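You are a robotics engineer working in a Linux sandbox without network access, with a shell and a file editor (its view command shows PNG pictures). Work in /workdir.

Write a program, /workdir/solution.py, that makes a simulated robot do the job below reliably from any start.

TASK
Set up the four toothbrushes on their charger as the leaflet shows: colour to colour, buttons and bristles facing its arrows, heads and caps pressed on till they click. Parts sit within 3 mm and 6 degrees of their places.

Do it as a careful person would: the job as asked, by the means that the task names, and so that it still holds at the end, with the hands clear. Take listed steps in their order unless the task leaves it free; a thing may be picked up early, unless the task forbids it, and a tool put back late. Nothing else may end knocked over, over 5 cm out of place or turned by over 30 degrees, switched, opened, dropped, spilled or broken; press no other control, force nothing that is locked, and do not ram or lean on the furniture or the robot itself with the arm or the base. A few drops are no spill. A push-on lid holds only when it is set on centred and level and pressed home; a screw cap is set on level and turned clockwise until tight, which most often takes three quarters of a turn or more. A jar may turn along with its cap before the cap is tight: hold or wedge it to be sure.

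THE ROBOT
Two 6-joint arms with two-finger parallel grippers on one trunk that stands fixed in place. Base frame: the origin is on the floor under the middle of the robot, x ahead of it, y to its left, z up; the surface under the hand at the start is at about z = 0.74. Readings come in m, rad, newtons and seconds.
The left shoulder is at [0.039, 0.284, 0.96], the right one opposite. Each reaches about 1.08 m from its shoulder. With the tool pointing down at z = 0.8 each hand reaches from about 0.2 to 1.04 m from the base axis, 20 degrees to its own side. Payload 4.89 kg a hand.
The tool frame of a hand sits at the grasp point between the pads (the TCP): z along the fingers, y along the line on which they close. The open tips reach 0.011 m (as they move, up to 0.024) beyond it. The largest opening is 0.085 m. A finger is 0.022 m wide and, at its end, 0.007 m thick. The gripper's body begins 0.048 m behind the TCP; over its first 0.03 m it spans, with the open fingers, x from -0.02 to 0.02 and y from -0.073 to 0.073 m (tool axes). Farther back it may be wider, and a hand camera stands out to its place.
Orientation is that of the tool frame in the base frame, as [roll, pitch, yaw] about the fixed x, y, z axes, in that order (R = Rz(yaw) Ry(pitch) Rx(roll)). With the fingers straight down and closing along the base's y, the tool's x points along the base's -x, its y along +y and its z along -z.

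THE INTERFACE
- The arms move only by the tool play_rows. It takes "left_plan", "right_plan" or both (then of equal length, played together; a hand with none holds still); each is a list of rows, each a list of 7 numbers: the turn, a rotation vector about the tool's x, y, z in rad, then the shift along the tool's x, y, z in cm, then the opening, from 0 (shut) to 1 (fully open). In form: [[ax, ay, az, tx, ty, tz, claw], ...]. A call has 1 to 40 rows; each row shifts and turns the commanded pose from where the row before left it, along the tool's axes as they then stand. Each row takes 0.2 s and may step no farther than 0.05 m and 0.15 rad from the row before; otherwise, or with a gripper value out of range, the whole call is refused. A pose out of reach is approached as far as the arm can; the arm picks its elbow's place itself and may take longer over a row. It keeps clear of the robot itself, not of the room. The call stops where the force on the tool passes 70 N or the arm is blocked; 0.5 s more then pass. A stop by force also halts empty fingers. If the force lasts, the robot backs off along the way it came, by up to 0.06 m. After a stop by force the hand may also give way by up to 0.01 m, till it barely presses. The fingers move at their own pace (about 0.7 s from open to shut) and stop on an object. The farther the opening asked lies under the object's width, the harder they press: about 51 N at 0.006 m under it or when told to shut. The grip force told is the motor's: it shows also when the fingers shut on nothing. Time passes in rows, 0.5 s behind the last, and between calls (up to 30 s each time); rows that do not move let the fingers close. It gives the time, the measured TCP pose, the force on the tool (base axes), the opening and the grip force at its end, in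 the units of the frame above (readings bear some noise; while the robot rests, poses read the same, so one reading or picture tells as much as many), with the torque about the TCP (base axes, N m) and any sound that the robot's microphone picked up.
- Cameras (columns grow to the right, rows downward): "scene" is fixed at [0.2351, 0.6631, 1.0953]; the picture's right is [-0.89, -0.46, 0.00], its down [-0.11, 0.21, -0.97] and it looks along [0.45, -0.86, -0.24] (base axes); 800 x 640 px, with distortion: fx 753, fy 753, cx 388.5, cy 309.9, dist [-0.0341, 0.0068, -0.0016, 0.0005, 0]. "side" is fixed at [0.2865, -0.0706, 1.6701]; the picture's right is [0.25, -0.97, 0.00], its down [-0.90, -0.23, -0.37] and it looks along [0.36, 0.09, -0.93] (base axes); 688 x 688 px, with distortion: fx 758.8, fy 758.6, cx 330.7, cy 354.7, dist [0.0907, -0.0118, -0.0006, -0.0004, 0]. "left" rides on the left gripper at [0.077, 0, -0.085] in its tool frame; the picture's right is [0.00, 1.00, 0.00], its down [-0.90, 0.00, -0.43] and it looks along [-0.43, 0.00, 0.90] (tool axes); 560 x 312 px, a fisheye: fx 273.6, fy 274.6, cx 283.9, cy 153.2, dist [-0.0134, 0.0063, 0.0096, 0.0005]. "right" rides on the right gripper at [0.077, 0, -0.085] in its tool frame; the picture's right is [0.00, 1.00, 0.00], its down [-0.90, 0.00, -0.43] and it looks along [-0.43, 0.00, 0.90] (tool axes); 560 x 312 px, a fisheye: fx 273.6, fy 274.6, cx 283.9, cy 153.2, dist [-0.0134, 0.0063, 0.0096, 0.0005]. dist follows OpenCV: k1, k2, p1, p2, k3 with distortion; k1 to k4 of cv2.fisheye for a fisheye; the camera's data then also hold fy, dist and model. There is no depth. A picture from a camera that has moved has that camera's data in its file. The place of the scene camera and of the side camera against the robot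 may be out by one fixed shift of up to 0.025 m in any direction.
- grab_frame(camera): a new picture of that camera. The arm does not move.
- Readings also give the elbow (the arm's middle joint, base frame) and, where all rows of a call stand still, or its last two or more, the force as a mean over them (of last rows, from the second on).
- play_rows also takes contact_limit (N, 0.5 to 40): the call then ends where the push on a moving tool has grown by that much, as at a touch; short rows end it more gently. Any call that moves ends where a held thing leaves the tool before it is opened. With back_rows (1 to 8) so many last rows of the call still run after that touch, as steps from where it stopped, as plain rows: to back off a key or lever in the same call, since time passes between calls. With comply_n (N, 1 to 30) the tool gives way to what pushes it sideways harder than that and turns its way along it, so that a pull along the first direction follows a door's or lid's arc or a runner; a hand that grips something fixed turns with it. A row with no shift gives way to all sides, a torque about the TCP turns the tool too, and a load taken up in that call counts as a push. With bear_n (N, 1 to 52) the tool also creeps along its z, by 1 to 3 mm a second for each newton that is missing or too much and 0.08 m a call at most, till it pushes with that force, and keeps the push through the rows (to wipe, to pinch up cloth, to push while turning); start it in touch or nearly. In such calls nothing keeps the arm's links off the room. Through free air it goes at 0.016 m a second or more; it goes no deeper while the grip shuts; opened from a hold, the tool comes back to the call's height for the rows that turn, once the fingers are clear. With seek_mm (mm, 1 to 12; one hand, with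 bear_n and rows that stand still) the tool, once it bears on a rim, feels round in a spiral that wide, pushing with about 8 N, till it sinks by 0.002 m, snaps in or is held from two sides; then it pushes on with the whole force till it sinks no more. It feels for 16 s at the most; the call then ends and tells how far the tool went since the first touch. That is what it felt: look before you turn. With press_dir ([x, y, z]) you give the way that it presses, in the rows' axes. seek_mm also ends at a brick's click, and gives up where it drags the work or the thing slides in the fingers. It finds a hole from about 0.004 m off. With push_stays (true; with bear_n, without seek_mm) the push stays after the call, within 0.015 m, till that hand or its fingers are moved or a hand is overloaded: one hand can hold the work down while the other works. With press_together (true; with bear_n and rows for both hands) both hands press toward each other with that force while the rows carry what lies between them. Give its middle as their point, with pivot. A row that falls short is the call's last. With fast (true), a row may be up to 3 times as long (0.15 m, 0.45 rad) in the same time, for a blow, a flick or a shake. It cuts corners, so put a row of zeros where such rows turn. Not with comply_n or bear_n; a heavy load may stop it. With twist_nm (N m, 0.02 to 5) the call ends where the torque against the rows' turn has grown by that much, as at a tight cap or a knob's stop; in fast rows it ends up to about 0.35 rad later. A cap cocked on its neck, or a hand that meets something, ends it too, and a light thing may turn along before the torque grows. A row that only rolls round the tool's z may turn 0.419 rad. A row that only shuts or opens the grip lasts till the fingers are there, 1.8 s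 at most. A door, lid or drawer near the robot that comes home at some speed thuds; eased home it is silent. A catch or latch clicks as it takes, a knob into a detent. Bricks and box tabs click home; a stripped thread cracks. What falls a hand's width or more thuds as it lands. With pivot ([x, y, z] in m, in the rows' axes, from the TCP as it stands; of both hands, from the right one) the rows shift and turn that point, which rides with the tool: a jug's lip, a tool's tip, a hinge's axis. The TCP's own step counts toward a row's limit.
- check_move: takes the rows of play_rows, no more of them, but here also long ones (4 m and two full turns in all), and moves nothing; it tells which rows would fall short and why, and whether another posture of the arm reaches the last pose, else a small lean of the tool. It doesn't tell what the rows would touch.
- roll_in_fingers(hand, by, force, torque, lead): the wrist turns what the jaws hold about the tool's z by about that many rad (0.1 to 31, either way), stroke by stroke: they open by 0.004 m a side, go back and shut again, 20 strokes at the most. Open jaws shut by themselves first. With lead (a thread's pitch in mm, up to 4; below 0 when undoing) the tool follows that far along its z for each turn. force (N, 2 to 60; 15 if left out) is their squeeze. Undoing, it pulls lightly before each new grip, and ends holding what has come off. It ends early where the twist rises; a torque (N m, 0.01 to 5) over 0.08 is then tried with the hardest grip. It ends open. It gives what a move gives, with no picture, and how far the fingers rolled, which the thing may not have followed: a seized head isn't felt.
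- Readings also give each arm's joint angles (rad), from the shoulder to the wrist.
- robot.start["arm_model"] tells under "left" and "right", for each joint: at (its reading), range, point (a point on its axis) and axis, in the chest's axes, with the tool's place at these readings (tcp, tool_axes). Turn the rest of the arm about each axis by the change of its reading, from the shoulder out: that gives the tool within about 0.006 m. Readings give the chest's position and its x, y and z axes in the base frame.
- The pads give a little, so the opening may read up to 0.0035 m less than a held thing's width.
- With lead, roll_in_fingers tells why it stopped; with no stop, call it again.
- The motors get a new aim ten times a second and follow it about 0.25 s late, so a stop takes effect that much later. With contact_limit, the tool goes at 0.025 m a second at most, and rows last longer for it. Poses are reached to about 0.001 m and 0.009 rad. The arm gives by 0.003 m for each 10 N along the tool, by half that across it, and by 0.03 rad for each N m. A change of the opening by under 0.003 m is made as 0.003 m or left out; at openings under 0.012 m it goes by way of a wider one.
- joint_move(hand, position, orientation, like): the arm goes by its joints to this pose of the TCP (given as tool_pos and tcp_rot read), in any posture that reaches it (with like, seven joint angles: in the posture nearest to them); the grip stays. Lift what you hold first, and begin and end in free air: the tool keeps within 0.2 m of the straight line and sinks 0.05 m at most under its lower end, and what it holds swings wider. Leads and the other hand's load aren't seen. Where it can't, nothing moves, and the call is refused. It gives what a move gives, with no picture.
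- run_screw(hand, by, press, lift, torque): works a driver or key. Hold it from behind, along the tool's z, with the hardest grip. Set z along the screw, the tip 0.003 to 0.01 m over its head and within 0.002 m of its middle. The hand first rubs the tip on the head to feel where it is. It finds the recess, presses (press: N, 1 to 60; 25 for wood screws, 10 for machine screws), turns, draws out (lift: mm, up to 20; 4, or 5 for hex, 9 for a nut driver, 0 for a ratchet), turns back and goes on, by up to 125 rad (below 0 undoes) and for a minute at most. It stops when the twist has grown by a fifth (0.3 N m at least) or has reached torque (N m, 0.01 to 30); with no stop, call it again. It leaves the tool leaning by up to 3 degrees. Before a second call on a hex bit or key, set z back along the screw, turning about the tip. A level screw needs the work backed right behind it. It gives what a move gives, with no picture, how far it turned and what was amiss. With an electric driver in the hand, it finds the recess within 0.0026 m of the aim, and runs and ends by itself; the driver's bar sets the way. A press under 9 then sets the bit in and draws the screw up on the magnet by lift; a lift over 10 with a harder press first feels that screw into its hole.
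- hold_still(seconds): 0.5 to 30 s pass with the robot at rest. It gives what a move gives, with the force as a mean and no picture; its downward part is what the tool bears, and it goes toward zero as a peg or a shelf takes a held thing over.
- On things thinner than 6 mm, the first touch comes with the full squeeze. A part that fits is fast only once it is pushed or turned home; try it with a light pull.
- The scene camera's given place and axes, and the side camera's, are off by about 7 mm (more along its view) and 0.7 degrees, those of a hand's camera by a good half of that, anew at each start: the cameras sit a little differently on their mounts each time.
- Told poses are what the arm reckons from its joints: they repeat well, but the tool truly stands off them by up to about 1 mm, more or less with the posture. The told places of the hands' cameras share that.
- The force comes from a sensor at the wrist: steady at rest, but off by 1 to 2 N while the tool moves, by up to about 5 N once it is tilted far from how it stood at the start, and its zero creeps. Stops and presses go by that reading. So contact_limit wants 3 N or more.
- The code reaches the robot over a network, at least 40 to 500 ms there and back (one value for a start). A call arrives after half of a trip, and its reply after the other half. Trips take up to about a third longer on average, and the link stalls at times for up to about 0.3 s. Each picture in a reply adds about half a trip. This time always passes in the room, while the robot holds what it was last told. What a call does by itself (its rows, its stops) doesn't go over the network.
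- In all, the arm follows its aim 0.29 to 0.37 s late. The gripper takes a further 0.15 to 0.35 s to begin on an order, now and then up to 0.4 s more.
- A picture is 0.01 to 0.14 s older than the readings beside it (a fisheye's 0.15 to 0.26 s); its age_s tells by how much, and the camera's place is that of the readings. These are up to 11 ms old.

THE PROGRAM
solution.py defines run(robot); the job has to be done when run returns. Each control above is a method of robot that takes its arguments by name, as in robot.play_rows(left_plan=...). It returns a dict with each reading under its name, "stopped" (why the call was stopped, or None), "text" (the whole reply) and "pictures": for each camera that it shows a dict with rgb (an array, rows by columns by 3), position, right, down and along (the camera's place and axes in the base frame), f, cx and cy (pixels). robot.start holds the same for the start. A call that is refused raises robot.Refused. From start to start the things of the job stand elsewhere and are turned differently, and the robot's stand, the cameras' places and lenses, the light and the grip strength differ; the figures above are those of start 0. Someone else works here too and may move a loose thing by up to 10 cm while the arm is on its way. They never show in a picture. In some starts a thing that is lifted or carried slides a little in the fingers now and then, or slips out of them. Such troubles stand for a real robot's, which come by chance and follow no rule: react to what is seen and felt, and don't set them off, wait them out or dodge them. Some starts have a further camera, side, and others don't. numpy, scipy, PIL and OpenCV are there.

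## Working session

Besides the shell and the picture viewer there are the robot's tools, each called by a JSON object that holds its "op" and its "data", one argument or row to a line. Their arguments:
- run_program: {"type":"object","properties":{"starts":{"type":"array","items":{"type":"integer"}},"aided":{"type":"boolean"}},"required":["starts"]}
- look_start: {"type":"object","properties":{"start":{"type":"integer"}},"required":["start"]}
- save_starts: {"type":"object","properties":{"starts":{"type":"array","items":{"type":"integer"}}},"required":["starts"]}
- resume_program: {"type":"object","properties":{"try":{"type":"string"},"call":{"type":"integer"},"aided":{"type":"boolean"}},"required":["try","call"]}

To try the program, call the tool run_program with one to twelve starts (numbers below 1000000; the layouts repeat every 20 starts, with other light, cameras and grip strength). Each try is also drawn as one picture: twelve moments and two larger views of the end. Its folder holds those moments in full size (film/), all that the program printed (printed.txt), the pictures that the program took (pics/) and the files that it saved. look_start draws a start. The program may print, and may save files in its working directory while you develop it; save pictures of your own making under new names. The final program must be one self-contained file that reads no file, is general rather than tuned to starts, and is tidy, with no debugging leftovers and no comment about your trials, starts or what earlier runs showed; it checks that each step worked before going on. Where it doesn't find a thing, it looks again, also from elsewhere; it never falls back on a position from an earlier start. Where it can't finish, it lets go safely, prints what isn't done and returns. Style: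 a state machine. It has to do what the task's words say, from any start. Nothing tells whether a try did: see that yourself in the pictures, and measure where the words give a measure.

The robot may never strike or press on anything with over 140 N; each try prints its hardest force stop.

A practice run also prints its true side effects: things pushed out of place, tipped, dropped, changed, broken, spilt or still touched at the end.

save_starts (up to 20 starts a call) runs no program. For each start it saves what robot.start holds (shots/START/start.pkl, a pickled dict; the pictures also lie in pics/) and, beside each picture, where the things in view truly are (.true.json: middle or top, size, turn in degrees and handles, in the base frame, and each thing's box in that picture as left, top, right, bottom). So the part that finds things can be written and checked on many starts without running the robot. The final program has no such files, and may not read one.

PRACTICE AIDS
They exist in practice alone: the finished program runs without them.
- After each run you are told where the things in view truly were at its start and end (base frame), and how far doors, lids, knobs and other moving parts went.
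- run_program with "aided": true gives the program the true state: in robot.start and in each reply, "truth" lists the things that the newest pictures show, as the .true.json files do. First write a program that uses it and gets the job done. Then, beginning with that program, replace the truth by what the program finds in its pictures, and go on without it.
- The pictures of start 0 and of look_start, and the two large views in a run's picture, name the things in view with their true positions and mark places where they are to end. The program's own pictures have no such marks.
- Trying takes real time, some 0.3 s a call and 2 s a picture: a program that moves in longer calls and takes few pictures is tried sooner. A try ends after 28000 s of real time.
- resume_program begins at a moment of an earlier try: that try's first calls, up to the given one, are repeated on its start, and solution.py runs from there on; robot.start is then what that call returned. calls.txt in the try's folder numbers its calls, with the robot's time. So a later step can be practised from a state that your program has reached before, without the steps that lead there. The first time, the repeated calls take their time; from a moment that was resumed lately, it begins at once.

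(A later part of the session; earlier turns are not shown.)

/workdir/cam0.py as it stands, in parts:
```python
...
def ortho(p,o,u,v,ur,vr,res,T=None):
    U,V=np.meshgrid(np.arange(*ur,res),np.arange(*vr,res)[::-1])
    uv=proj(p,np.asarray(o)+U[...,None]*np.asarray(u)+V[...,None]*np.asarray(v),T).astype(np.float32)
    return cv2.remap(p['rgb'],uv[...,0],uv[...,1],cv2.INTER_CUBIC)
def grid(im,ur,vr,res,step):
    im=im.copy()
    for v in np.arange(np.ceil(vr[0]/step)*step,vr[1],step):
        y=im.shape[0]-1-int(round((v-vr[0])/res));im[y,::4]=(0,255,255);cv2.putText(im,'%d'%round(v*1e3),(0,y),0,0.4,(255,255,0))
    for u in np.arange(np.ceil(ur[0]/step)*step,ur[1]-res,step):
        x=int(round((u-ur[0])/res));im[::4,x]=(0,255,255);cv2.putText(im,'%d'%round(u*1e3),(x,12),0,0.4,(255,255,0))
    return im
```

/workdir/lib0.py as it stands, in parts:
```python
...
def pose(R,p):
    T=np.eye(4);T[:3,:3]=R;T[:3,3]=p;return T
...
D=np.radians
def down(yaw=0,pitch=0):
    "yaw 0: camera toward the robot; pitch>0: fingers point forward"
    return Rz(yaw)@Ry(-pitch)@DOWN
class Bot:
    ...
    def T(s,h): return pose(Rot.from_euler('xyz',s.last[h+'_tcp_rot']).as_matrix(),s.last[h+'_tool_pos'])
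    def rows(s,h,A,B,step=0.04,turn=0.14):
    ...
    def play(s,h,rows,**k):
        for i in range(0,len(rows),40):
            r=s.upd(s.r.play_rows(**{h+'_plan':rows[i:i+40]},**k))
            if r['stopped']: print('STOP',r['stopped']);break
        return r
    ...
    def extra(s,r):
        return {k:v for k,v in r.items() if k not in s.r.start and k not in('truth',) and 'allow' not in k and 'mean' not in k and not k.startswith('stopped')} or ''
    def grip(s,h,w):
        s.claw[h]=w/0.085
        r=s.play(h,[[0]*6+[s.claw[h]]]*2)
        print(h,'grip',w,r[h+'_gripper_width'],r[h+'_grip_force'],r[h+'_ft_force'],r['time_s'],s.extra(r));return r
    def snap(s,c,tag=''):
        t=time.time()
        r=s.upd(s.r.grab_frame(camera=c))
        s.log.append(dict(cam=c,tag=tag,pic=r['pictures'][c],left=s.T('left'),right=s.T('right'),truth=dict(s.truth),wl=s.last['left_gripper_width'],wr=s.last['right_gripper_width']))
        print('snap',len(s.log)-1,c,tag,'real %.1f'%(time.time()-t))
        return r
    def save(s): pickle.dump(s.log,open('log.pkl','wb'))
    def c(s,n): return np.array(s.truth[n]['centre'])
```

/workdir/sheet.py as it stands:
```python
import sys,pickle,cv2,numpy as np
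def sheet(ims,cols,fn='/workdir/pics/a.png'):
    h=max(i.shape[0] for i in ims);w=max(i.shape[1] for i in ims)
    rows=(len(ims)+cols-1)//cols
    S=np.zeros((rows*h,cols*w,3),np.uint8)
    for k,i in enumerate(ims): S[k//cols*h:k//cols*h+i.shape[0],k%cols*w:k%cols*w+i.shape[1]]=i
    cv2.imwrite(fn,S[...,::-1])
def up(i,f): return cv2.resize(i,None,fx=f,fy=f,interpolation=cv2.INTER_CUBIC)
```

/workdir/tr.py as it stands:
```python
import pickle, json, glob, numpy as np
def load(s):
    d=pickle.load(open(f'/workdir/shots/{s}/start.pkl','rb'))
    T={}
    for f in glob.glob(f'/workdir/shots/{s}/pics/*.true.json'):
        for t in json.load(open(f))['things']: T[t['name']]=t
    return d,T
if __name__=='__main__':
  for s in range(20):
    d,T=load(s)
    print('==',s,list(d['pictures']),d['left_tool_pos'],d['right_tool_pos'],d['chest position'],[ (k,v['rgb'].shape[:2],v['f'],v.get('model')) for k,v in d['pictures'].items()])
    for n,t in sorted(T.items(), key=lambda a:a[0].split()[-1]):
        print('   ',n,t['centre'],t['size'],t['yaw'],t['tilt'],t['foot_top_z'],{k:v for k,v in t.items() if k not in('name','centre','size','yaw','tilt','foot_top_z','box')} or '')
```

```bash
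cd /workdir/runs/004_start0; grep -v "^snap" printed.txt | sed -e "s/'size': \[[^]]*\], //; s/real [0-9.]*//; s/left //; s/'name': //; s/'centre': //; s/, 'foot_top_z.*//; s/the force on the tool changed.*/limit/" | cut -c1-220 | head -152 | awk 'NR<32 || /rel|TRUE|STOP|reach|sound|heard/' | awk '!(NR>46 && NR<64)'
```

```text
go [0.5361 0.0129 0.9   ] err mm [-0.   0.4 -0.1] deg [ 0.07 -0.1  -0.03] F [-0.2, 0.9, 0.2] w 0.0851 t 2.2  
  rel 0 [0.5361, 0.0133, 0.8999] [-3.14, 0.0, -2.253] [-0.3, 0.9, 0.3] [-0.14, -0.04, 0.02] 0.0851 3.2 
  rel 0 [0.5362, 0.0133, 0.8999] [-3.14, 0.0, -2.253] [-0.3, 0.6, 0.4] [-0.09, -0.04, 0.02] 0.0851 4.3 
  rel 0 [0.5362, 0.0133, 0.8999] [-3.14, 0.0, -2.253] [-0.1, 0.7, 0.2] [-0.11, -0.02, 0.02] 0.0851 5.4 
  rel 0.0003 [0.5362, 0.0133, 0.8999] [-3.14, 0.0, -2.253] [-0.3, 0.7, 0.4] [-0.11, -0.02, 0.02] 0.0851 6.4 
  rel 0.0003 [0.536, 0.0134, 0.9008] [-3.14, 0.0, -2.253] [-0.3, 0.4, 0.2] [-0.06, -0.04, 0.03] 0.0851 7.4 
  rel 0.0003 [0.5361, 0.0134, 0.9007] [-3.14, 0.0, -2.253] [-0.4, 0.4, 0.2] [-0.06, -0.05, 0.01] 0.0851 8.5 
  rel 0.02 [0.5361, 0.0134, 0.9208] [-3.14, 0.0, -2.253] [0.5, 0.4, 0.2] [-0.06, 0.07, 0.01] 0.0851 9.5 
  rel -0.02 [0.536, 0.0135, 0.901] [-3.14, 0.0, -2.253] [-0.7, 0.2, 0.5] [-0.03, -0.08, 0.0] 0.0851 10.6 
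  rel 0.02 [0.5359, 0.0136, 0.921] [-3.14, 0.0, -2.253] [-0.3, -0.2, -0.2] [0.03, -0.04, 0.01] 0.0851 11.6 
  rel -0.02 [0.5361, 0.0134, 0.9012] [-3.14, 0.0, -2.253] [0.1, 0.6, 0.4] [-0.08, 0.02, 0.03] 0.0851 12.7 
go [0.5361 0.0129 0.9   ] err mm [ 0.4 -0.6  0. ] deg [-0.06 -0.07 -0.09] F [-0.2, 0.2, 0.2] w 0.0851 t 13.7  
go [0.5361 0.0129 0.9   ] err mm [0.2 0.5 0.1] deg [0.38 0.11 0.37] F [0.2, 0.2, 0.3] w 0.0851 t 14.8  
go [0.5361 0.0129 0.9   ] err mm [-0.9  0.   0.1] deg [-0.06 -0.07 -0.09] F [0.2, 0.6, 0.5] w 0.0851 t 15.8  
grip 0.049 0.049 0.1 [0.3, 0.3, 1.0] 17.7 
go [0.5361 0.0129 0.82  ] err mm [-0.7  0.1  0.1] deg [-0.06 -0.07 -0.09] F [0.2, 0.6, 0.5] w 0.049 t 18.9  
go [0.5361 0.0129 0.793 ] err mm [ 1.  -0.2 -0.1] deg [-0.06 -0.07 -0.09] F [0.1, 0.2, 0.1] w 0.049 t 21.4  
grip 0.02 0.0391 51.1 [0.4, 2.3, 0.0] 23.1 
   TRUE {'family charger', [0.533, 0.009, 0.769], 'yaw': -39.0, 'tilt': 0
go [0.5361 0.0129 0.83  ] err mm [-0.4 -0.1  0. ] deg [-0.03  0.14  0.43] F [-0.3, -0.2, -8.7] w 0.0391 t 25.0  
   TRUE {'family charger', [0.532, 0.008, 0.806], 'yaw': -39.0, 'tilt': 0
go [ 0.45 -0.03  0.83] err mm [-0.6  0.  -0.1] deg [-0.03 -0.11 -0.09] F [-0.1, 0.2, -8.6] w 0.0391 t 27.6  
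   TRUE {'family charger', [0.444, -0.03, 0.806], 'yaw': -90.0, 'tilt': 0
STOP stopped in row 19 (hand): limit
go [ 0.45  -0.03   0.775] err mm [0.1 0.7 8.1] deg [ 0.21  0.11 -0.15] F [0.1, -0.1, -8.2] w 0.0391 t 32.3  
grip 0.049 0.0486 0.1 [0.0, 0.1, 0.2] 33.9 
go [ 0.45 -0.03  0.87] err mm [-0.2  0.5  0.3] deg [ 0.03 -0.11 -0.09] F [-0.3, 0.0, -0.3] w 0.0486 t 35.4  
   TRUE {'family charger', [0.445, -0.03, 0.759], 'yaw': -90.0, 'tilt': 0
go [ 0.45 -0.03  1.  ] err mm [ 0.   0.1 -0.4] deg [ 0.03 -0.11 -0.09] F [-0.5, 0.4, 0.1] w 0.0486 t 37.3  
go [0.738 0.245 0.98 ] err mm [ 0.8  0.6 -1.5] deg [-0.53  0.17 -0.12] F [-0.2, 0.1, 0.4] w 0.0486 t 40.2  
go [0.738 0.245 0.848] err mm [-0.3  0.8 -0.1] deg [ 0.28 -0.11  0.17] F [0.3, 0.6, -0.3] w 0.0486 t 41.9  
STOP stopped in row 7 (hand): limit
  rel -0.04 [0.4509, -0.0602, 0.8731] [3.138, 0.004, -3.136] [1.1, 3.2, -1.4] [0.15, -0.12, 0.03] 0.0277 53.0 
  rel -0.002 [0.4504, -0.0609, 0.874] [3.14, 0.005, -3.136] [1.2, 3.0, 4.2] [0.08, -0.11, 0.02] 0.0277 54.1 
  rel 0.002 [0.45, -0.0609, 0.8742] [3.14, 0.005, -3.136] [1.4, 2.5, 0.8] [0.05, -0.17, 0.02] 0.0277 55.1 
  rel 0.1 [0.4496, -0.0607, 0.9739] [-3.138, -0.002, -3.136] [-0.2, 0.5, -0.5] [-0.08, -0.04, 0.0] 0.0456 58.2 
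   TRUE {'green toothbrush handle', [0.451, -0.059, 0.826], 'yaw': -94.0, 'tilt': 0
   TRUE {'family charger', [0.445, -0.03, 0.759], 'yaw': -90.0, 'tilt': 0
STOP stopped in row 15 (hand): limit
  rel -0.04 [0.4523, 0.0601, 0.8543] [-3.14, -0.002, -3.14] [-0.1, 0.3, 0.3] [0.0, 0.02, 0.01] 0.0281 74.8 
  rel -0.002 [0.4522, 0.0601, 0.8543] [-3.141, -0.002, -3.14] [-1.0, 0.6, 5.3] [0.04, 0.07, 0.01] 0.0281 75.8 
  rel 0.002 [0.4522, 0.0601, 0.8543] [-3.14, -0.002, -3.14] [-0.1, 0.1, 0.3] [0.03, -0.01, 0.02] 0.0281 76.9 
  rel 0.1 [0.4515, 0.0595, 0.9545] [-3.14, 0.0, -3.14] [-0.1, 0.2, -0.4] [-0.05, 0.02, 0.01] 0.0448 80.0 
   TRUE {'blue toothbrush handle', [0.451, 0.06, 0.826], 'yaw': -90.0, 'tilt': 0
   TRUE {'family charger', [0.445, -0.03, 0.759], 'yaw': -90.0, 'tilt': 0
go [ 0.594 -0.224  0.98 ] err mm [-29.7  59.1  -1.7] deg [-4.44 -1.57 -3.64] F [-17.0, 48.0, -19.6] w 0.0441 t 82.5  {'left hand out of reach, approached as far as the arm can': 'row 7 (row 7: the arm would meet the othe
  rel -0.002 [0.45, -0.0604, 0.9384] [3.137, -0.007, -3.137] [0.2, 0.6, 0.1] [-0.08, 0.03, 0.02] 0.0 107.2 
  rel -0.002 [0.4496, -0.0604, 0.9367] [3.137, -0.007, -3.137] [-0.2, 0.3, 0.1] [-0.06, -0.04, 0.01] 0.0 108.2 
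  rel -0.002 [0.4497, -0.0603, 0.9344] [3.137, -0.007, -3.137] [0.3, 0.8, 0.3] [-0.12, 0.05, 0.01] 0.0 109.3 
  rel -0.002 [0.4498, -0.0605, 0.9324] [3.137, -0.007, -3.137] [0.3, 0.9, 0.4] [-0.14, 0.05, 0.01] 0.0 110.3 
  rel -0.002 [0.4496, -0.0604, 0.9307] [3.137, -0.007, -3.137] [0.2, 0.1, 0.3] [-0.02, 0.04, 0.03] 0.0 111.3 
  rel -0.002 [0.4496, -0.0602, 0.9286] [3.137, -0.007, -3.137] [0.1, 0.3, 0.4] [-0.05, 0.02, 0.02] 0.0 112.4 
  rel -0.002 [0.4497, -0.0604, 0.9264] [3.137, -0.007, -3.137] [-0.2, 0.1, -0.2] [-0.01, -0.01, 0.03] 0.0 113.4 
  rel -0.002 [0.4495, -0.0605, 0.9245] [3.137, -0.007, -3.137] [-0.3, 0.2, 0.3] [-0.06, -0.04, 0.03] 0.0 114.5 
   TRUE {'green brush head', [0.594, -0.224, 0.785], 'yaw': -80.0, 'tilt': 0
   TRUE {'green toothbrush handle', [0.451, -0.059, 0.826], 'yaw': -94.0, 'tilt': 0
  rel 0.012 [0.4501, -0.0601, 0.9369] [3.137, -0.005, -3.136] [-0.2, 0.5, 0.0] [-0.08, -0.03, 0.0] 0.0 116.2 
  rel 0.06 [0.45, -0.0598, 0.9967] [3.136, -0.007, 3.138] [0.0, 0.7, -0.6] [-0.1, 0.0, 0.01] 0.03 119.3 
   TRUE {'green brush head', [0.594, -0.224, 0.785], 'yaw': -80.0, 'tilt': 0
   TRUE {'green toothbrush handle', [0.451, -0.059, 0.826], 'yaw': -94.0, 'tilt': 0
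go [ 0.684 -0.225  0.98 ] err mm [-8.8  7.7  1.6] deg [-0.48 -0.45  1.  ] F [-0.2, 0.9, 0.0] w 0.03 t 122.3  {'left hand out of reach, approached as far as the arm can': 'row 8 (row 8: joint 3 at its end (1 is at the sho
   TRUE {'blue brush head', [0.684, -0.225, 0.785], 'yaw': -107.0, 'tilt': 0
  rel 0.03 [0.684, -0.2246, 0.8446] [3.14, 0.0, 2.827] [0.1, 0.3, -0.1] [-0.04, 0.01, 0.01] 0.0099 130.4 
go [ 0.684 -0.225  1.04 ] err mm [ -0.8   1.3 -98. ] deg [ 0.05 -0.14 -0.02] F [-0.1, 0.5, -0.4] w 0.0099 t 132.0  {'left hand out of reach, approached as far as the arm can': 'row 3 (row 3: joint 3 at its end (1 is at t
   TRUE {'blue brush head', [0.453, 0.06, 0.936], 'yaw': -90.0, 'tilt': 1
  rel -0.002 [0.4525, 0.0604, 0.9635] [3.14, 0.005, 3.14] [0.0, 0.5, 0.4] [-0.08, 0.02, 0.04] 0.0095 137.7 
  rel -0.002 [0.4526, 0.0601, 0.9614] [3.14, 0.005, 3.14] [0.0, -0.2, 0.5] [0.02, 0.01, 0.04] 0.0095 138.8 
  rel -0.002 [0.4525, 0.0601, 0.9591] [3.14, 0.005, 3.14] [-0.3, 0.5, 0.3] [-0.07, -0.05, 0.02] 0.0095 139.8 
  rel -0.002 [0.4524, 0.06, 0.9571] [3.14, 0.005, 3.14] [-0.4, 0.8, 0.1] [-0.13, -0.04, 0.01] 0.0095 140.9 
  rel -0.002 [0.4525, 0.06, 0.9562] [3.142, 0.005, 3.14] [-0.5, 0.7, 2.6] [-0.11, 0.01, 0.02] 0.0095 141.9 
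  rel -0.002 [0.4524, 0.0598, 0.9558] [3.142, 0.005, 3.14] [-1.0, 0.8, 5.4] [-0.1, -0.01, 0.02] 0.0095 142.9 
  rel -0.002 [0.4528, 0.0594, 0.9553] [3.142, 0.005, 3.14] [-0.9, 1.0, 8.1] [-0.11, 0.07, 0.02] 0.0095 143.9 
  rel -0.002 [0.4526, 0.0597, 0.9539] [3.141, 0.007, 3.14] [-1.4, 0.8, 11.6] [-0.09, 0.04, 0.02] 0.0095 145.0 
  rel -0.002 [0.4525, 0.0599, 0.9495] [-3.142, 0.005, 3.14] [-0.8, 0.5, 7.1] [-0.08, 0.05, 0.03] 0.0095 146.0 
  rel -0.002 [0.4524, 0.0596, 0.9493] [-3.142, 0.005, 3.14] [-1.0, 0.6, 9.7] [-0.07, 0.05, 0.01] 0.0095 147.1 
  rel -0.002 [0.4525, 0.0596, 0.9488] [-3.142, 0.005, 3.14] [-1.1, 0.8, 13.1] [-0.04, 0.11, 0.01] 0.0095 148.1 
  rel -0.002 [0.4526, 0.0593, 0.9485] [-3.142, 0.005, 3.14] [-1.7, 1.1, 16.1] [-0.03, 0.11, 0.03] 0.0095 149.2 
  rel -0.002 [0.4528, 0.0593, 0.948] [-3.142, 0.007, 3.14] [-2.1, 1.2, 20.2] [0.03, 0.11, 0.03] 0.0095 150.2 
  rel -0.002 [0.4527, 0.0595, 0.9472] [-3.14, 0.009, 3.14] [-2.4, 0.9, 24.5] [0.03, 0.14, 0.02] 0.0095 151.2 
  rel -0.002 [0.4529, 0.0592, 0.9467] [-3.14, 0.007, 3.138] [-2.5, 1.1, 27.0] [0.01, 0.24, 0.02] 0.0095 152.3 
  rel -0.002 [0.4532, 0.0592, 0.9466] [-3.14, 0.009, 3.14] [-3.2, 1.0, 32.3] [0.04, 0.21, 0.03] 0.0095 153.3 
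  rel -0.002 [0.4534, 0.0595, 0.943] [-3.14, 0.007, 3.14] [-2.5, 1.1, 27.1] [0.05, 0.22, 0.01] 0.0095 154.4 {'heard': 'snap'}
  rel -0.002 [0.4534, 0.0595, 0.9429] [-3.14, 0.007, 3.14] [-3.8, 1.4, 32.5] [0.07, 0.26, 0.02] 0.0095 155.4 
  rel -0.002 [0.4536, 0.0594, 0.9428] [-3.14, 0.007, 3.14] [-4.1, 1.6, 37.4] [0.12, 0.32, 0.02] 0.0095 156.5 
  rel -0.002 [0.4543, 0.0592, 0.9424] [-3.14, 0.009, 3.14] [-3.8, 1.8, 39.1] [0.11, 0.3, 0.02] 0.0095 157.5 
   TRUE {'blue brush head', [0.454, 0.059, 0.913], 'yaw': -90.0, 'tilt': 1
   TRUE {'blue toothbrush handle', [0.453, 0.06, 0.826], 'yaw': -90.0, 'tilt': 1
  rel 0.012 [0.4538, 0.0595, 0.9425] [-3.14, 0.009, 3.14] [-0.9, 0.6, 13.9] [-0.04, 0.02, 0.0] 0.0095 159.2 
  rel 0.06 [0.4529, 0.0606, 0.9971] [-3.14, 0.011, 3.14] [0.3, 0.4, -0.1] [-0.06, 0.05, 0.01] 0.0304 162.7 
   TRUE {'blue brush head', [0.451, 0.06, 0.913], 'yaw': -90.0, 'tilt': 0
   TRUE {'blue toothbrush handle', [0.451, 0.06, 0.826], 'yaw': -90.0, 'tilt': 0
go [ 0.733 -0.152  1.   ] err mm [-4.9  3.5 -2.2] deg [ 0.09  0.06 -0.21] F [-0.2, 0.2, 0.2] w 0.03 t 166.0  {'left hand out of reach, approached as far as the arm can': 'row 9 (row 9: joint 3 at its end (1 is at the sho
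   TRUE {'green brush cap', [0.733, -0.152, 0.762], 'yaw': 158.0, 'tilt': 89
   TRUE {'green brush cap', [0.733, -0.152, 0.762], 'yaw': 158.0, 'tilt': 89
   TRUE {'green brush cap', [0.733, -0.152, 0.762], 'yaw': 158.0, 'tilt': 89
```

```bash
cd /workdir; grep -n "37.3" runs/004_start0/calls.txt; cat lib0.py > solution.py; cat >> solution.py <<'E'
def run(robot):
    b=Bot(robot);h='left'
    cmd={k:b.T(k) for k in('left','right')}
    def go(R,p,**k):
        B=pose(R,p);r=b.play(h,b.rows(h,cmd[h],B),**k);cmd[h]=B
        if b.extra(r): print('EXTRA',b.extra(r))
    def rel(dz,n=1,**k):
        d=b.T(h)[:3,:3].T@np.array([0,0,dz])*100/n
        try: r=b.play(h,[[0,0,0,*map(float,d),b.claw[h]]]*n,**k)
        except robot.Refused as e: print('  rel REFUSED',e);return
        print('  rel',dz,k,r[h+'_tool_pos'],r[h+'_tcp_rot'],r[h+'_ft_force'],r[h+'_gripper_width'],r['time_s'],b.extra(r));return r
    def rise(dz,n=4):
        d=b.T(h)[:3,:3].T@np.array([0,0,dz])*100/n
        b.play(h,[[0,0,0,*map(float,d),b.claw[h]]]*n);cmd[h]=b.T(h)
    def tr(*n):
        b.snap(h)
        for x in n: print('   TRUE',b.truth[x])
    try:
        h='right';go(down(),[0.3,-0.3,1.05]);h='left'
        Y=dict(blue=0.06,orange=0,green=-0.06,pink=-0.12);X=0.451
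        for col in Y:
            n=col+' toothbrush handle';tr(n);H=b.c(n);R=down(D(b.truth[n]['yaw']+90))
            go(R,[H[0],H[1],0.98]);go(R,[H[0],H[1],0.848]);b.grip(h,0.02)
            go(R,[H[0],H[1],1.04]);go(down(),[X,Y[col],1.04])
            tests=dict(blue=[(.002,0,'plain'),(0,.002,'plain'),(0,0,'plain')],orange=[(.002,0,'comply'),(0,.002,'comply'),(0,0,'comply')],green=[(.002,0,'seek'),(0,.004,'seek'),(0,0,'seek')],pink=[(-.003,0,'plain'),(0,-.003,'plain'),(0,0,'plain')])[col]
            for dx,dy,m in tests:
                print('TEST',dx,dy,m)
                go(down(),[X+dx,Y[col]+dy,0.882])
                if m=='plain': rel(-0.04,16,contact_limit=15)
                if m=='comply': rel(-0.04,16,contact_limit=15,comply_n=2)
                if m=='seek': rel(0,5,bear_n=10,seek_mm=5)
                tr(n,'family charger')
                if dx or dy: rise(0.04)
            b.grip(h,0.045);rise(0.1);tr(n)
        go(down(),[0.3,0.3,1.05]);h='right'
        for col,(dx,dy,m) in dict(blue=(0,0,'plain'),orange=(0,.002,'comply'),green=(.003,0,'seek'),pink=(0,0.001,'bear')).items():
            n=col+' brush head';H=b.c(n);R=down(D(b.truth[n]['yaw']+90));P=b.c(col+' toothbrush handle')
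            go(R,[H[0],H[1],1.02]);b.grip(h,0.03);go(R,[H[0],H[1],0.815]);b.grip(h,0.0)
            go(R,[H[0],H[1],1.04]);go(down(),[P[0],P[1],1.04]);go(down(),[P[0]+dx,P[1]+dy,0.965]);print('TEST',dx,dy,m);tr(n)
            if m=='plain': rel(-0.05,20,contact_limit=8);rel(-0.04,20,contact_limit=35)
            if m=='comply': rel(-0.06,20,contact_limit=40,comply_n=2)
            if m=='seek': rel(0,5,bear_n=45,seek_mm=5)
            if m=='bear': rel(0,8,bear_n=10);rel(0,8,bear_n=25);rel(0,8,bear_n=45)
            tr(n,col+' toothbrush handle')
            b.grip(h,0.03);rise(0.08);tr(n,col+' toothbrush handle')
        for col,(dx,dy,m) in dict(green=(0,0,'steps'),blue=(0.002,0,'seek')).items():
            n=col+' brush cap';H=b.c(n);a=D(dict(green=158,blue=37)[col])
            go(down(),[H[0],H[1],1.02]);b.grip(h,0.045);go(down(),[H[0],H[1],0.9]);tr(n)
            if col=='blue': break
            a=D(136)
            go(down(a,D(45)),[H[0],H[1],0.9]);tr(n);b.snap('side');b.snap('scene')
            go(down(),[H[0],H[1],1.0])
    finally: b.save()
E
```

```text
29:29 37.3 s play_rows
```

{"op": "resume_program", "data": {
  "try": "004_start0",
  "call": 29,
  "aided": true
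}}

```text
start 0: the program ran to its end; ended at 341 s after 150 calls; force stops 0; side effects: none; picture: runs/005_start0/film.png
truly, at the start (base frame, m): family charger middle [0.533, 0.009, 0.769], turned -39.0 degrees; blue toothbrush handle middle [0.688, 0.165, 0.82], turned -65.0 degrees; orange toothbrush handle middle [0.588, 0.166, 0.82], turned -130.0 degrees; green toothbrush handle middle [0.738, 0.245, 0.82], turned -40.0 degrees; pink toothbrush handle middle [0.638, 0.246, 0.82], turned -105.0 degrees; blue brush head middle [0.684, -0.225, 0.785], turned -120.0 degrees; blue brush cap middle [0.771, -0.209, 0.762], turned 37.0 degrees; orange brush head middle [0.594, -0.314, 0.785], turned -55.0 degrees; orange brush cap middle [0.784, 0.145, 0.762], turned -100.0 degrees; green brush head middle [0.594, -0.224, 0.785], turned -80.0 degrees; green brush cap middle [0.733, -0.152, 0.762], turned 158.0 degrees; pink brush head middle [0.684, -0.315, 0.785], turned -140.0 degrees; pink brush cap middle [0.789, -0.018, 0.762], turned -20.0 degrees; toothbrush board middle [0.686, -0.035, 0.751], turned -90.0 degrees
truly, at the end (base frame, m): family charger middle [0.449, -0.024, 0.759], turned -88.0 degrees; blue toothbrush handle middle [0.452, 0.066, 0.826], turned -89.0 degrees; orange toothbrush handle middle [0.519, 0.11, 0.772], turned -81.0 degrees; green toothbrush handle middle [0.51, -0.083, 0.777], turned -133.0 degrees; pink toothbrush handle middle [0.596, -0.198, 0.764], turned 117.0 degrees; blue brush head middle [0.452, 0.066, 0.913], turned -90.0 degrees; blue brush cap middle [0.771, -0.209, 0.762], turned -55.0 degrees; orange brush head middle [0.561, 0.231, 0.757], turned 141.0 degrees; orange brush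 cap middle [0.784, 0.145, 0.762], turned 34.0 degrees; green brush head middle [0.608, -0.119, 0.757], turned -109.0 degrees; green brush cap middle [0.734, -0.152, 0.762], turned -106.0 degrees; pink brush head middle [0.553, -0.156, 0.757], turned -56.0 degrees; pink brush cap middle [0.788, -0.017, 0.762], turned -117.0 degrees; toothbrush board middle [0.686, -0.035, 0.751], turned -91.0 degrees; toothbrush leaflet middle [0.984, -0.017, 0.873], turned -91.0 degrees
28, 0.028, 0.14], 'yaw': -133.0, 'tilt': 111, 'foot_top_z': [0.734, 0.819]}
right grip 0.03 0.03 0.1 [0.9, 0.1, 0.4] 294.3 
snap 28 right  real 0.7
   TRUE {'name': 'green brush head', 'centre': [0.605, -0.129, 0.757], 'size': [0.015, 0.015, 0.07], 'yaw': 167.0, 'tilt': 93, 'foot_top_z': [0.747, 0.766]}
   TRUE {'name': 'green toothbrush handle', 'centre': [0.509, -0.083, 0.777], 'size': [0.028, 0.028, 0.14], 'yaw': -133.0, 'tilt': 111, 'foot_top_z': [0.734, 0.819]}
right grip 0.03 0.03 0.1 [0.2, -0.1, 0.1] 299.9 
right grip 0.0 0.0099 50.7 [0.6, -0.5, 0.5] 303.8 
TEST 0 0.001 bear
snap 29 right  real 0.8
   TRUE {'name': 'pink brush head', 'centre': [0.597, -0.195, 0.936], 'size': [0.015, 0.015, 0.07], 'yaw': -91.0, 'tilt': 0, 'foot_top_z': [0.901, 0.971]}
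  rel 0 {'bear_n': 10} [0.5954, -0.1953, 0.9352] [3.138, 0.002, 3.138] [0.5, -0.1, 0.1] 0.0095 312.1 
  rel 0 {'bear_n': 25} [0.5954, -0.1951, 0.8872] [3.138, 0.002, 3.138] [0.5, 0.0, 0.2] 0.0095 314.6 
  rel 0 {'bear_n': 45} [0.596, -0.1956, 0.8416] [-3.141, 0.002, 3.138] [-0.1, -1.4, 6.2] 0.0095 317.0 
snap 30 right  real 0.9
   TRUE {'name': 'pink brush head', 'centre': [0.598, -0.195, 0.813], 'size': [0.015, 0.015, 0.07], 'yaw': -90.0, 'tilt': 0, 'foot_top_z': [0.778, 0.848]}
   TRUE {'name': 'pink toothbrush handle', 'centre': [0.596, -0.197, 0.764], 'size': [0.028, 0.028, 0.14], 'yaw': 117.0, 'tilt': 90, 'foot_top_z': [0.746, 0.781]}
right grip 0.03 0.03 0.1 [0.6, -0.7, 0.3] 319.6 
snap 31 right  real 0.7
   TRUE {'name': 'pink brush head', 'centre': [0.553, -0.156, 0.757], 'size': [0.015, 0.015, 0.07], 'yaw': -56.0, 'tilt': 93, 'foot_top_z': [0.747, 0.766]}
   TRUE {'name': 'pink toothbrush handle', 'centre': [0.596, -0.198, 0.764], 'size': [0.028, 0.028, 0.14], 'yaw': 117.0, 'tilt': 90, 'foot_top_z': [0.747, 0.78]}
right grip 0.045 0.0452 0.0 [0.4, -0.3, 0.3] 325.0 
snap 32 right  real 0.6
   TRUE {'name': 'green brush cap', 'centre': [0.734, -0.152, 0.762], 'size': [0.024, 0.024, 0.032], 'yaw': -106.0, 'tilt': 90, 'foot_top_z': [0.75, 0.774]}
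snap 33 right  real 0.6
   TRUE {'name': 'green brush cap', 'centre': [0.734, -0.152, 0.762], 'size': [0.024, 0.024, 0.032], 'yaw': -106.0, 'tilt': 90, 'foot_top_z': [0.75, 0.774]}
snap 34 side  real 0.7
snap 35 scene  real 0.8
right grip 0.045 0.0452 0.1 [0.3, -0.4, -0.2] 339.1 
snap 36 right  real 0.7
   TRUE {'name': 'blue brush cap', 'centre': [0.771, -0.209, 0.762], 'size': [0.024, 0.024, 0.032], 'yaw': -55.0, 'tilt': 90, 'foot_top_z': [0.75, 0.774]}
```

```bash
cd /workdir; cat > show.sh <<'E'
d=$(ls -d /workdir/runs/*/ | sort | tail -1); echo $d
grep -v "^snap\|grip" $d/printed.txt | sed -e "s/'size': \[[^]]*\], //; s/real [0-9.]*//; s/left //; s/'name': //; s/'centre': //; s/, 'foot_top_z.*//; s/the force on the tool changed.*/limit/; s/toothbrush //" | cut -c1-330
E
sh show.sh
```

```text
/workdir/runs/005_start0/
   TRUE {'blue handle', [0.688, 0.165, 0.82], 'yaw': -65.0, 'tilt': 0
TEST 0.002 0 plain
STOP stopped in row 16 (hand): limit
  rel -0.04 {'contact_limit': 15} [0.4525, 0.0598, 0.8529] [-3.142, -0.003, -3.138] [-0.7, 0.2, 0.9] 0.0281 55.9 
   TRUE {'blue handle', [0.453, 0.06, 0.826], 'yaw': -91.0, 'tilt': 1
   TRUE {'family charger', [0.445, -0.03, 0.759], 'yaw': -90.0, 'tilt': 0
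TEST 0 0.002 plain
STOP stopped in row 16 (hand): limit
  rel -0.04 {'contact_limit': 15} [0.4511, 0.0615, 0.8527] [-3.133, 0.004, -3.138] [0.8, -2.0, 1.0] 0.0281 62.7 
   TRUE {'blue handle', [0.451, 0.061, 0.826], 'yaw': -91.0, 'tilt': 0
   TRUE {'family charger', [0.445, -0.03, 0.759], 'yaw': -90.0, 'tilt': 0
TEST 0 0 plain
STOP stopped in row 16 (hand): limit
  rel -0.04 {'contact_limit': 15} [0.4512, 0.0601, 0.8527] [3.135, 0.004, 3.135] [-0.8, 0.7, 1.4] 0.0281 69.5 
   TRUE {'blue handle', [0.452, 0.06, 0.826], 'yaw': -91.0, 'tilt': 1
   TRUE {'family charger', [0.445, -0.03, 0.759], 'yaw': -90.0, 'tilt': 0
   TRUE {'blue handle', [0.451, 0.061, 0.826], 'yaw': -91.0, 'tilt': 0
   TRUE {'orange handle', [0.588, 0.166, 0.82], 'yaw': -130.0, 'tilt': 0
STOP stopped in row 5 (hand): the held thing left the tool; the commanded pose is now the measured one
TEST 0.002 0 comply
  rel -0.04 {'contact_limit': 15, 'comply_n': 2} [0.4533, -0.0004, 0.8237] [-3.142, 0.002, 3.14] [-0.1, -0.1, 0.1] 0.0201 89.1 
   TRUE {'orange handle', [0.519, 0.109, 0.772], 'yaw': -131.0, 'tilt': 83
   TRUE {'family charger', [0.445, -0.03, 0.759], 'yaw': -90.0, 'tilt': 0
TEST 0 0.002 comply
  rel -0.04 {'contact_limit': 15, 'comply_n': 2} [0.4505, 0.0021, 0.8422] [-3.142, 0.002, 3.14] [0.3, 0.5, 0.6] 0.0201 96.1 
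   TRUE {'orange handle', [0.519, 0.109, 0.772], 'yaw': -118.0, 'tilt': 83
   TRUE {'family charger', [0.445, -0.03, 0.759], 'yaw': -90.0, 'tilt': 0
TEST 0 0 comply
  rel -0.04 {'contact_limit': 15, 'comply_n': 2} [0.4512, 0.0002, 0.8415] [-3.14, 0.002, 3.14] [0.3, 0.6, -0.2] 0.0201 103.1 
   TRUE {'orange handle', [0.518, 0.11, 0.772], 'yaw': -81.0, 'tilt': 83
   TRUE {'family charger', [0.445, -0.03, 0.759], 'yaw': -90.0, 'tilt': 0
   TRUE {'orange handle', [0.518, 0.11, 0.772], 'yaw': -81.0, 'tilt': 83
   TRUE {'green handle', [0.738, 0.245, 0.82], 'yaw': -40.0, 'tilt': 0
TEST 0.002 0 seek
  rel 0 {'bear_n': 10, 'seek_mm': 5} [0.4529, -0.0594, 0.8527] [3.123, 0.004, -3.098] [1.0, 8.4, 7.1] 0.0281 140.5 {'the tool went since the first touch': [0.0014, 0.0004, 0.0002]}
   TRUE {'green handle', [0.453, -0.059, 0.827], 'yaw': -87.0, 'tilt': 3
   TRUE {'family charger', [0.445, -0.027, 0.759], 'yaw': -90.0, 'tilt': 0
TEST 0 0.004 seek
  rel 0 {'bear_n': 10, 'seek_mm': 5} [0.4567, -0.0538, 0.8522] [3.135, 0.003, -3.083] [-3.7, 1.2, 8.9] 0.0281 163.3 {'the tool went since the first touch': [0.005, 0.0033, -0.0004]}
   TRUE {'green handle', [0.457, -0.054, 0.826], 'yaw': -85.0, 'tilt': 1
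   TRUE {'family charger', [0.449, -0.024, 0.759], 'yaw': -88.0, 'tilt': 0
TEST 0 0 seek
  rel 0 {'bear_n': 10, 'seek_mm': 5} [0.4505, -0.0497, 0.8741] [-3.138, -0.002, 3.131] [-2.6, -0.8, 8.5] 0.0281 180.3 {'the tool went since the first touch': [-0.0009, 0.0103, -0.0001]}
   TRUE {'green handle', [0.451, -0.05, 0.848], 'yaw': -89.0, 'tilt': 2
   TRUE {'family charger', [0.449, -0.024, 0.759], 'yaw': -88.0, 'tilt': 0
   TRUE {'green handle', [0.509, -0.083, 0.777], 'yaw': -132.0, 'tilt': 111
   TRUE {'pink handle', [0.638, 0.246, 0.82], 'yaw': -105.0, 'tilt': 0
TEST -0.003 0 plain
STOP stopped in row 6 (hand): limit
  rel -0.04 {'contact_limit': 15} [0.4483, -0.1197, 0.8774] [-3.141, 0.002, -3.14] [0.7, 0.1, 0.5] 0.0277 200.1 
   TRUE {'pink handle', [0.449, -0.12, 0.848], 'yaw': -97.0, 'tilt': 0
   TRUE {'family charger', [0.449, -0.024, 0.759], 'yaw': -88.0, 'tilt': 0
TEST 0 -0.003 plain
STOP stopped in row 7 (hand): limit
  rel -0.04 {'contact_limit': 15} [0.4515, -0.1232, 0.8774] [-3.141, 0.004, -3.14] [0.0, 0.1, 0.6] 0.0277 205.1 
   TRUE {'pink handle', [0.452, -0.123, 0.848], 'yaw': -97.0, 'tilt': 0
   TRUE {'family charger', [0.449, -0.024, 0.759], 'yaw': -88.0, 'tilt': 0
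TEST 0 0 plain
STOP stopped in row 6 (hand): limit
  rel -0.04 {'contact_limit': 15} [0.4509, -0.1203, 0.8772] [3.135, 0.0, 3.134] [0.0, -0.2, 0.8] 0.0277 210.0 
   TRUE {'pink handle', [0.452, -0.12, 0.848], 'yaw': -98.0, 'tilt': 0
   TRUE {'family charger', [0.449, -0.024, 0.759], 'yaw': -88.0, 'tilt': 0
   TRUE {'pink handle', [0.596, -0.197, 0.764], 'yaw': 117.0, 'tilt': 90
TEST 0 0 plain
   TRUE {'blue brush head', [0.452, 0.066, 0.935], 'yaw': -90.0, 'tilt': 0
STOP stopped in row 7 (right hand): limit
  rel -0.05 {'contact_limit': 8} [0.4525, 0.0666, 0.9542] [3.138, -0.002, 3.141] [0.6, 0.0, 0.2] 0.0095 234.9 
STOP stopped in row 16 (right hand): limit
  rel -0.04 {'contact_limit': 35} [0.4529, 0.067, 0.9428] [3.138, 0.002, -3.142] [0.7, -0.1, 1.2] 0.0095 238.9 {'heard': 'snap'}
   TRUE {'blue brush head', [0.453, 0.067, 0.913], 'yaw': -90.0, 'tilt': 0
   TRUE {'blue handle', [0.452, 0.067, 0.826], 'yaw': -89.0, 'tilt': 1
   TRUE {'blue brush head', [0.452, 0.066, 0.913], 'yaw': -90.0, 'tilt': 0
   TRUE {'blue handle', [0.452, 0.066, 0.826], 'yaw': -89.0, 'tilt': 0
TEST 0 0.002 comply
   TRUE {'orange brush head', [0.52, 0.111, 0.934], 'yaw': -90.0, 'tilt': 0
  rel -0.06 {'contact_limit': 40, 'comply_n': 2} [0.5191, 0.1116, 0.9048] [-3.133, -0.003, -3.142] [0.5, -0.2, 0.4] 0.0095 262.3 
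   TRUE {'orange brush head', [0.52, 0.112, 0.874], 'yaw': -90.0, 'tilt': 0
   TRUE {'orange handle', [0.519, 0.11, 0.772], 'yaw': -81.0, 'tilt': 83
   TRUE {'orange brush head', [0.561, 0.231, 0.757], 'yaw': 141.0, 'tilt': 93
   TRUE {'orange handle', [0.519, 0.11, 0.772], 'yaw': -81.0, 'tilt': 83
TEST 0.003 0 seek
   TRUE {'green brush head', [0.512, -0.083, 0.936], 'yaw': -90.0, 'tilt': 0
  rel 0 {'bear_n': 45, 'seek_mm': 5} [0.5129, -0.0826, 0.8836] [3.136, 0.002, 3.142] [0.7, -0.1, 0.5] 0.0095 292.2 
   TRUE {'green brush head', [0.512, -0.082, 0.855], 'yaw': -90.0, 'tilt': 0
   TRUE {'green handle', [0.509, -0.083, 0.777], 'yaw': -133.0, 'tilt': 111
   TRUE {'green brush head', [0.605, -0.129, 0.757], 'yaw': 167.0, 'tilt': 93
   TRUE {'green handle', [0.509, -0.083, 0.777], 'yaw': -133.0, 'tilt': 111
TEST 0 0.001 bear
   TRUE {'pink brush head', [0.597, -0.195, 0.936], 'yaw': -91.0, 'tilt': 0
  rel 0 {'bear_n': 10} [0.5954, -0.1953, 0.9352] [3.138, 0.002, 3.138] [0.5, -0.1, 0.1] 0.0095 312.1 
  rel 0 {'bear_n': 25} [0.5954, -0.1951, 0.8872] [3.138, 0.002, 3.138] [0.5, 0.0, 0.2] 0.0095 314.6 
  rel 0 {'bear_n': 45} [0.596, -0.1956, 0.8416] [-3.141, 0.002, 3.138] [-0.1, -1.4, 6.2] 0.0095 317.0 
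   TRUE {'pink brush head', [0.598, -0.195, 0.813], 'yaw': -90.0, 'tilt': 0
   TRUE {'pink handle', [0.596, -0.197, 0.764], 'yaw': 117.0, 'tilt': 90
   TRUE {'pink brush head', [0.553, -0.156, 0.757], 'yaw': -56.0, 'tilt': 93
   TRUE {'pink handle', [0.596, -0.198, 0.764], 'yaw': 117.0, 'tilt': 90
   TRUE {'green brush cap', [0.734, -0.152, 0.762], 'yaw': -106.0, 'tilt': 90
   TRUE {'green brush cap', [0.734, -0.152, 0.762], 'yaw': -106.0, 'tilt': 90
   TRUE {'blue brush cap', [0.771, -0.209, 0.762], 'yaw': -55.0, 'tilt': 90
```

```bash
cd /workdir; python3 -c "
from cam0 import *
L5=pickle.load(open('runs/005_start0/log.pkl','rb'));L4=pickle.load(open('runs/004_start0/log.pkl','rb'))
print(L5[-1]['truth'].get('toothbrush leaflet'),L4[-1]['truth'].get('toothbrush leaflet'))
from tr import load
d,T=load(3);p=d['pictures']['scene'];o=np.array(d['left_tool_pos']);print(p['position'],o)
ur=(-.09,.14);vr=(-.03,.2)
a=grid(np.clip(ortho(p,o,[-1,0,0],[0,0,1],ur,vr,0.0004)*1.4,0,255).astype(np.uint8),ur,vr,0.0004,0.02)
d,T=load(10);p=d['pictures']['scene'];o=np.array(d['right_tool_pos']);print(p['position'],o)
ur=(-.11,.12)
b=grid(np.clip(ortho(p,o,[0,-1,0],[0,0,1],ur,vr,0.0004)*1.8,0,255).astype(np.uint8),ur,vr,0.0004,0.02)
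L=pickle.load(open('runs/003_start0/log.pkl','rb'));l=L[6];p=l['pic']
c=grid(np.clip(ortho(p,l['left'][:3,3]+0.0125*p['right']-[0,0,.0135],p['right'],[0,0,1],ur,vr,0.0004)*1.8,0,255).astype(np.uint8),ur,vr,0.0004,0.02)
sheet([a,b,c],3)
"
```

```text
{'name': 'toothbrush leaflet', 'centre': [0.984, -0.017, 0.873], 'size': [0.42, 0.193, 0.265], 'yaw': -91.0, 'tilt': 0, 'foot_top_z': [0.74, 1.005]} {'name': 'toothbrush leaflet', 'centre': [0.984, -0.017, 0.873], 'size': [0.42, 0.193, 0.265], 'yaw': -91.0, 'tilt': 0, 'foot_top_z': [0.74, 1.005]}
[0.4391 0.6759 1.1285] [0.526  0.1932 1.0171]
[ 0.006  -0.5459  1.1305] [ 0.6169 -0.2411  1.0507]
```

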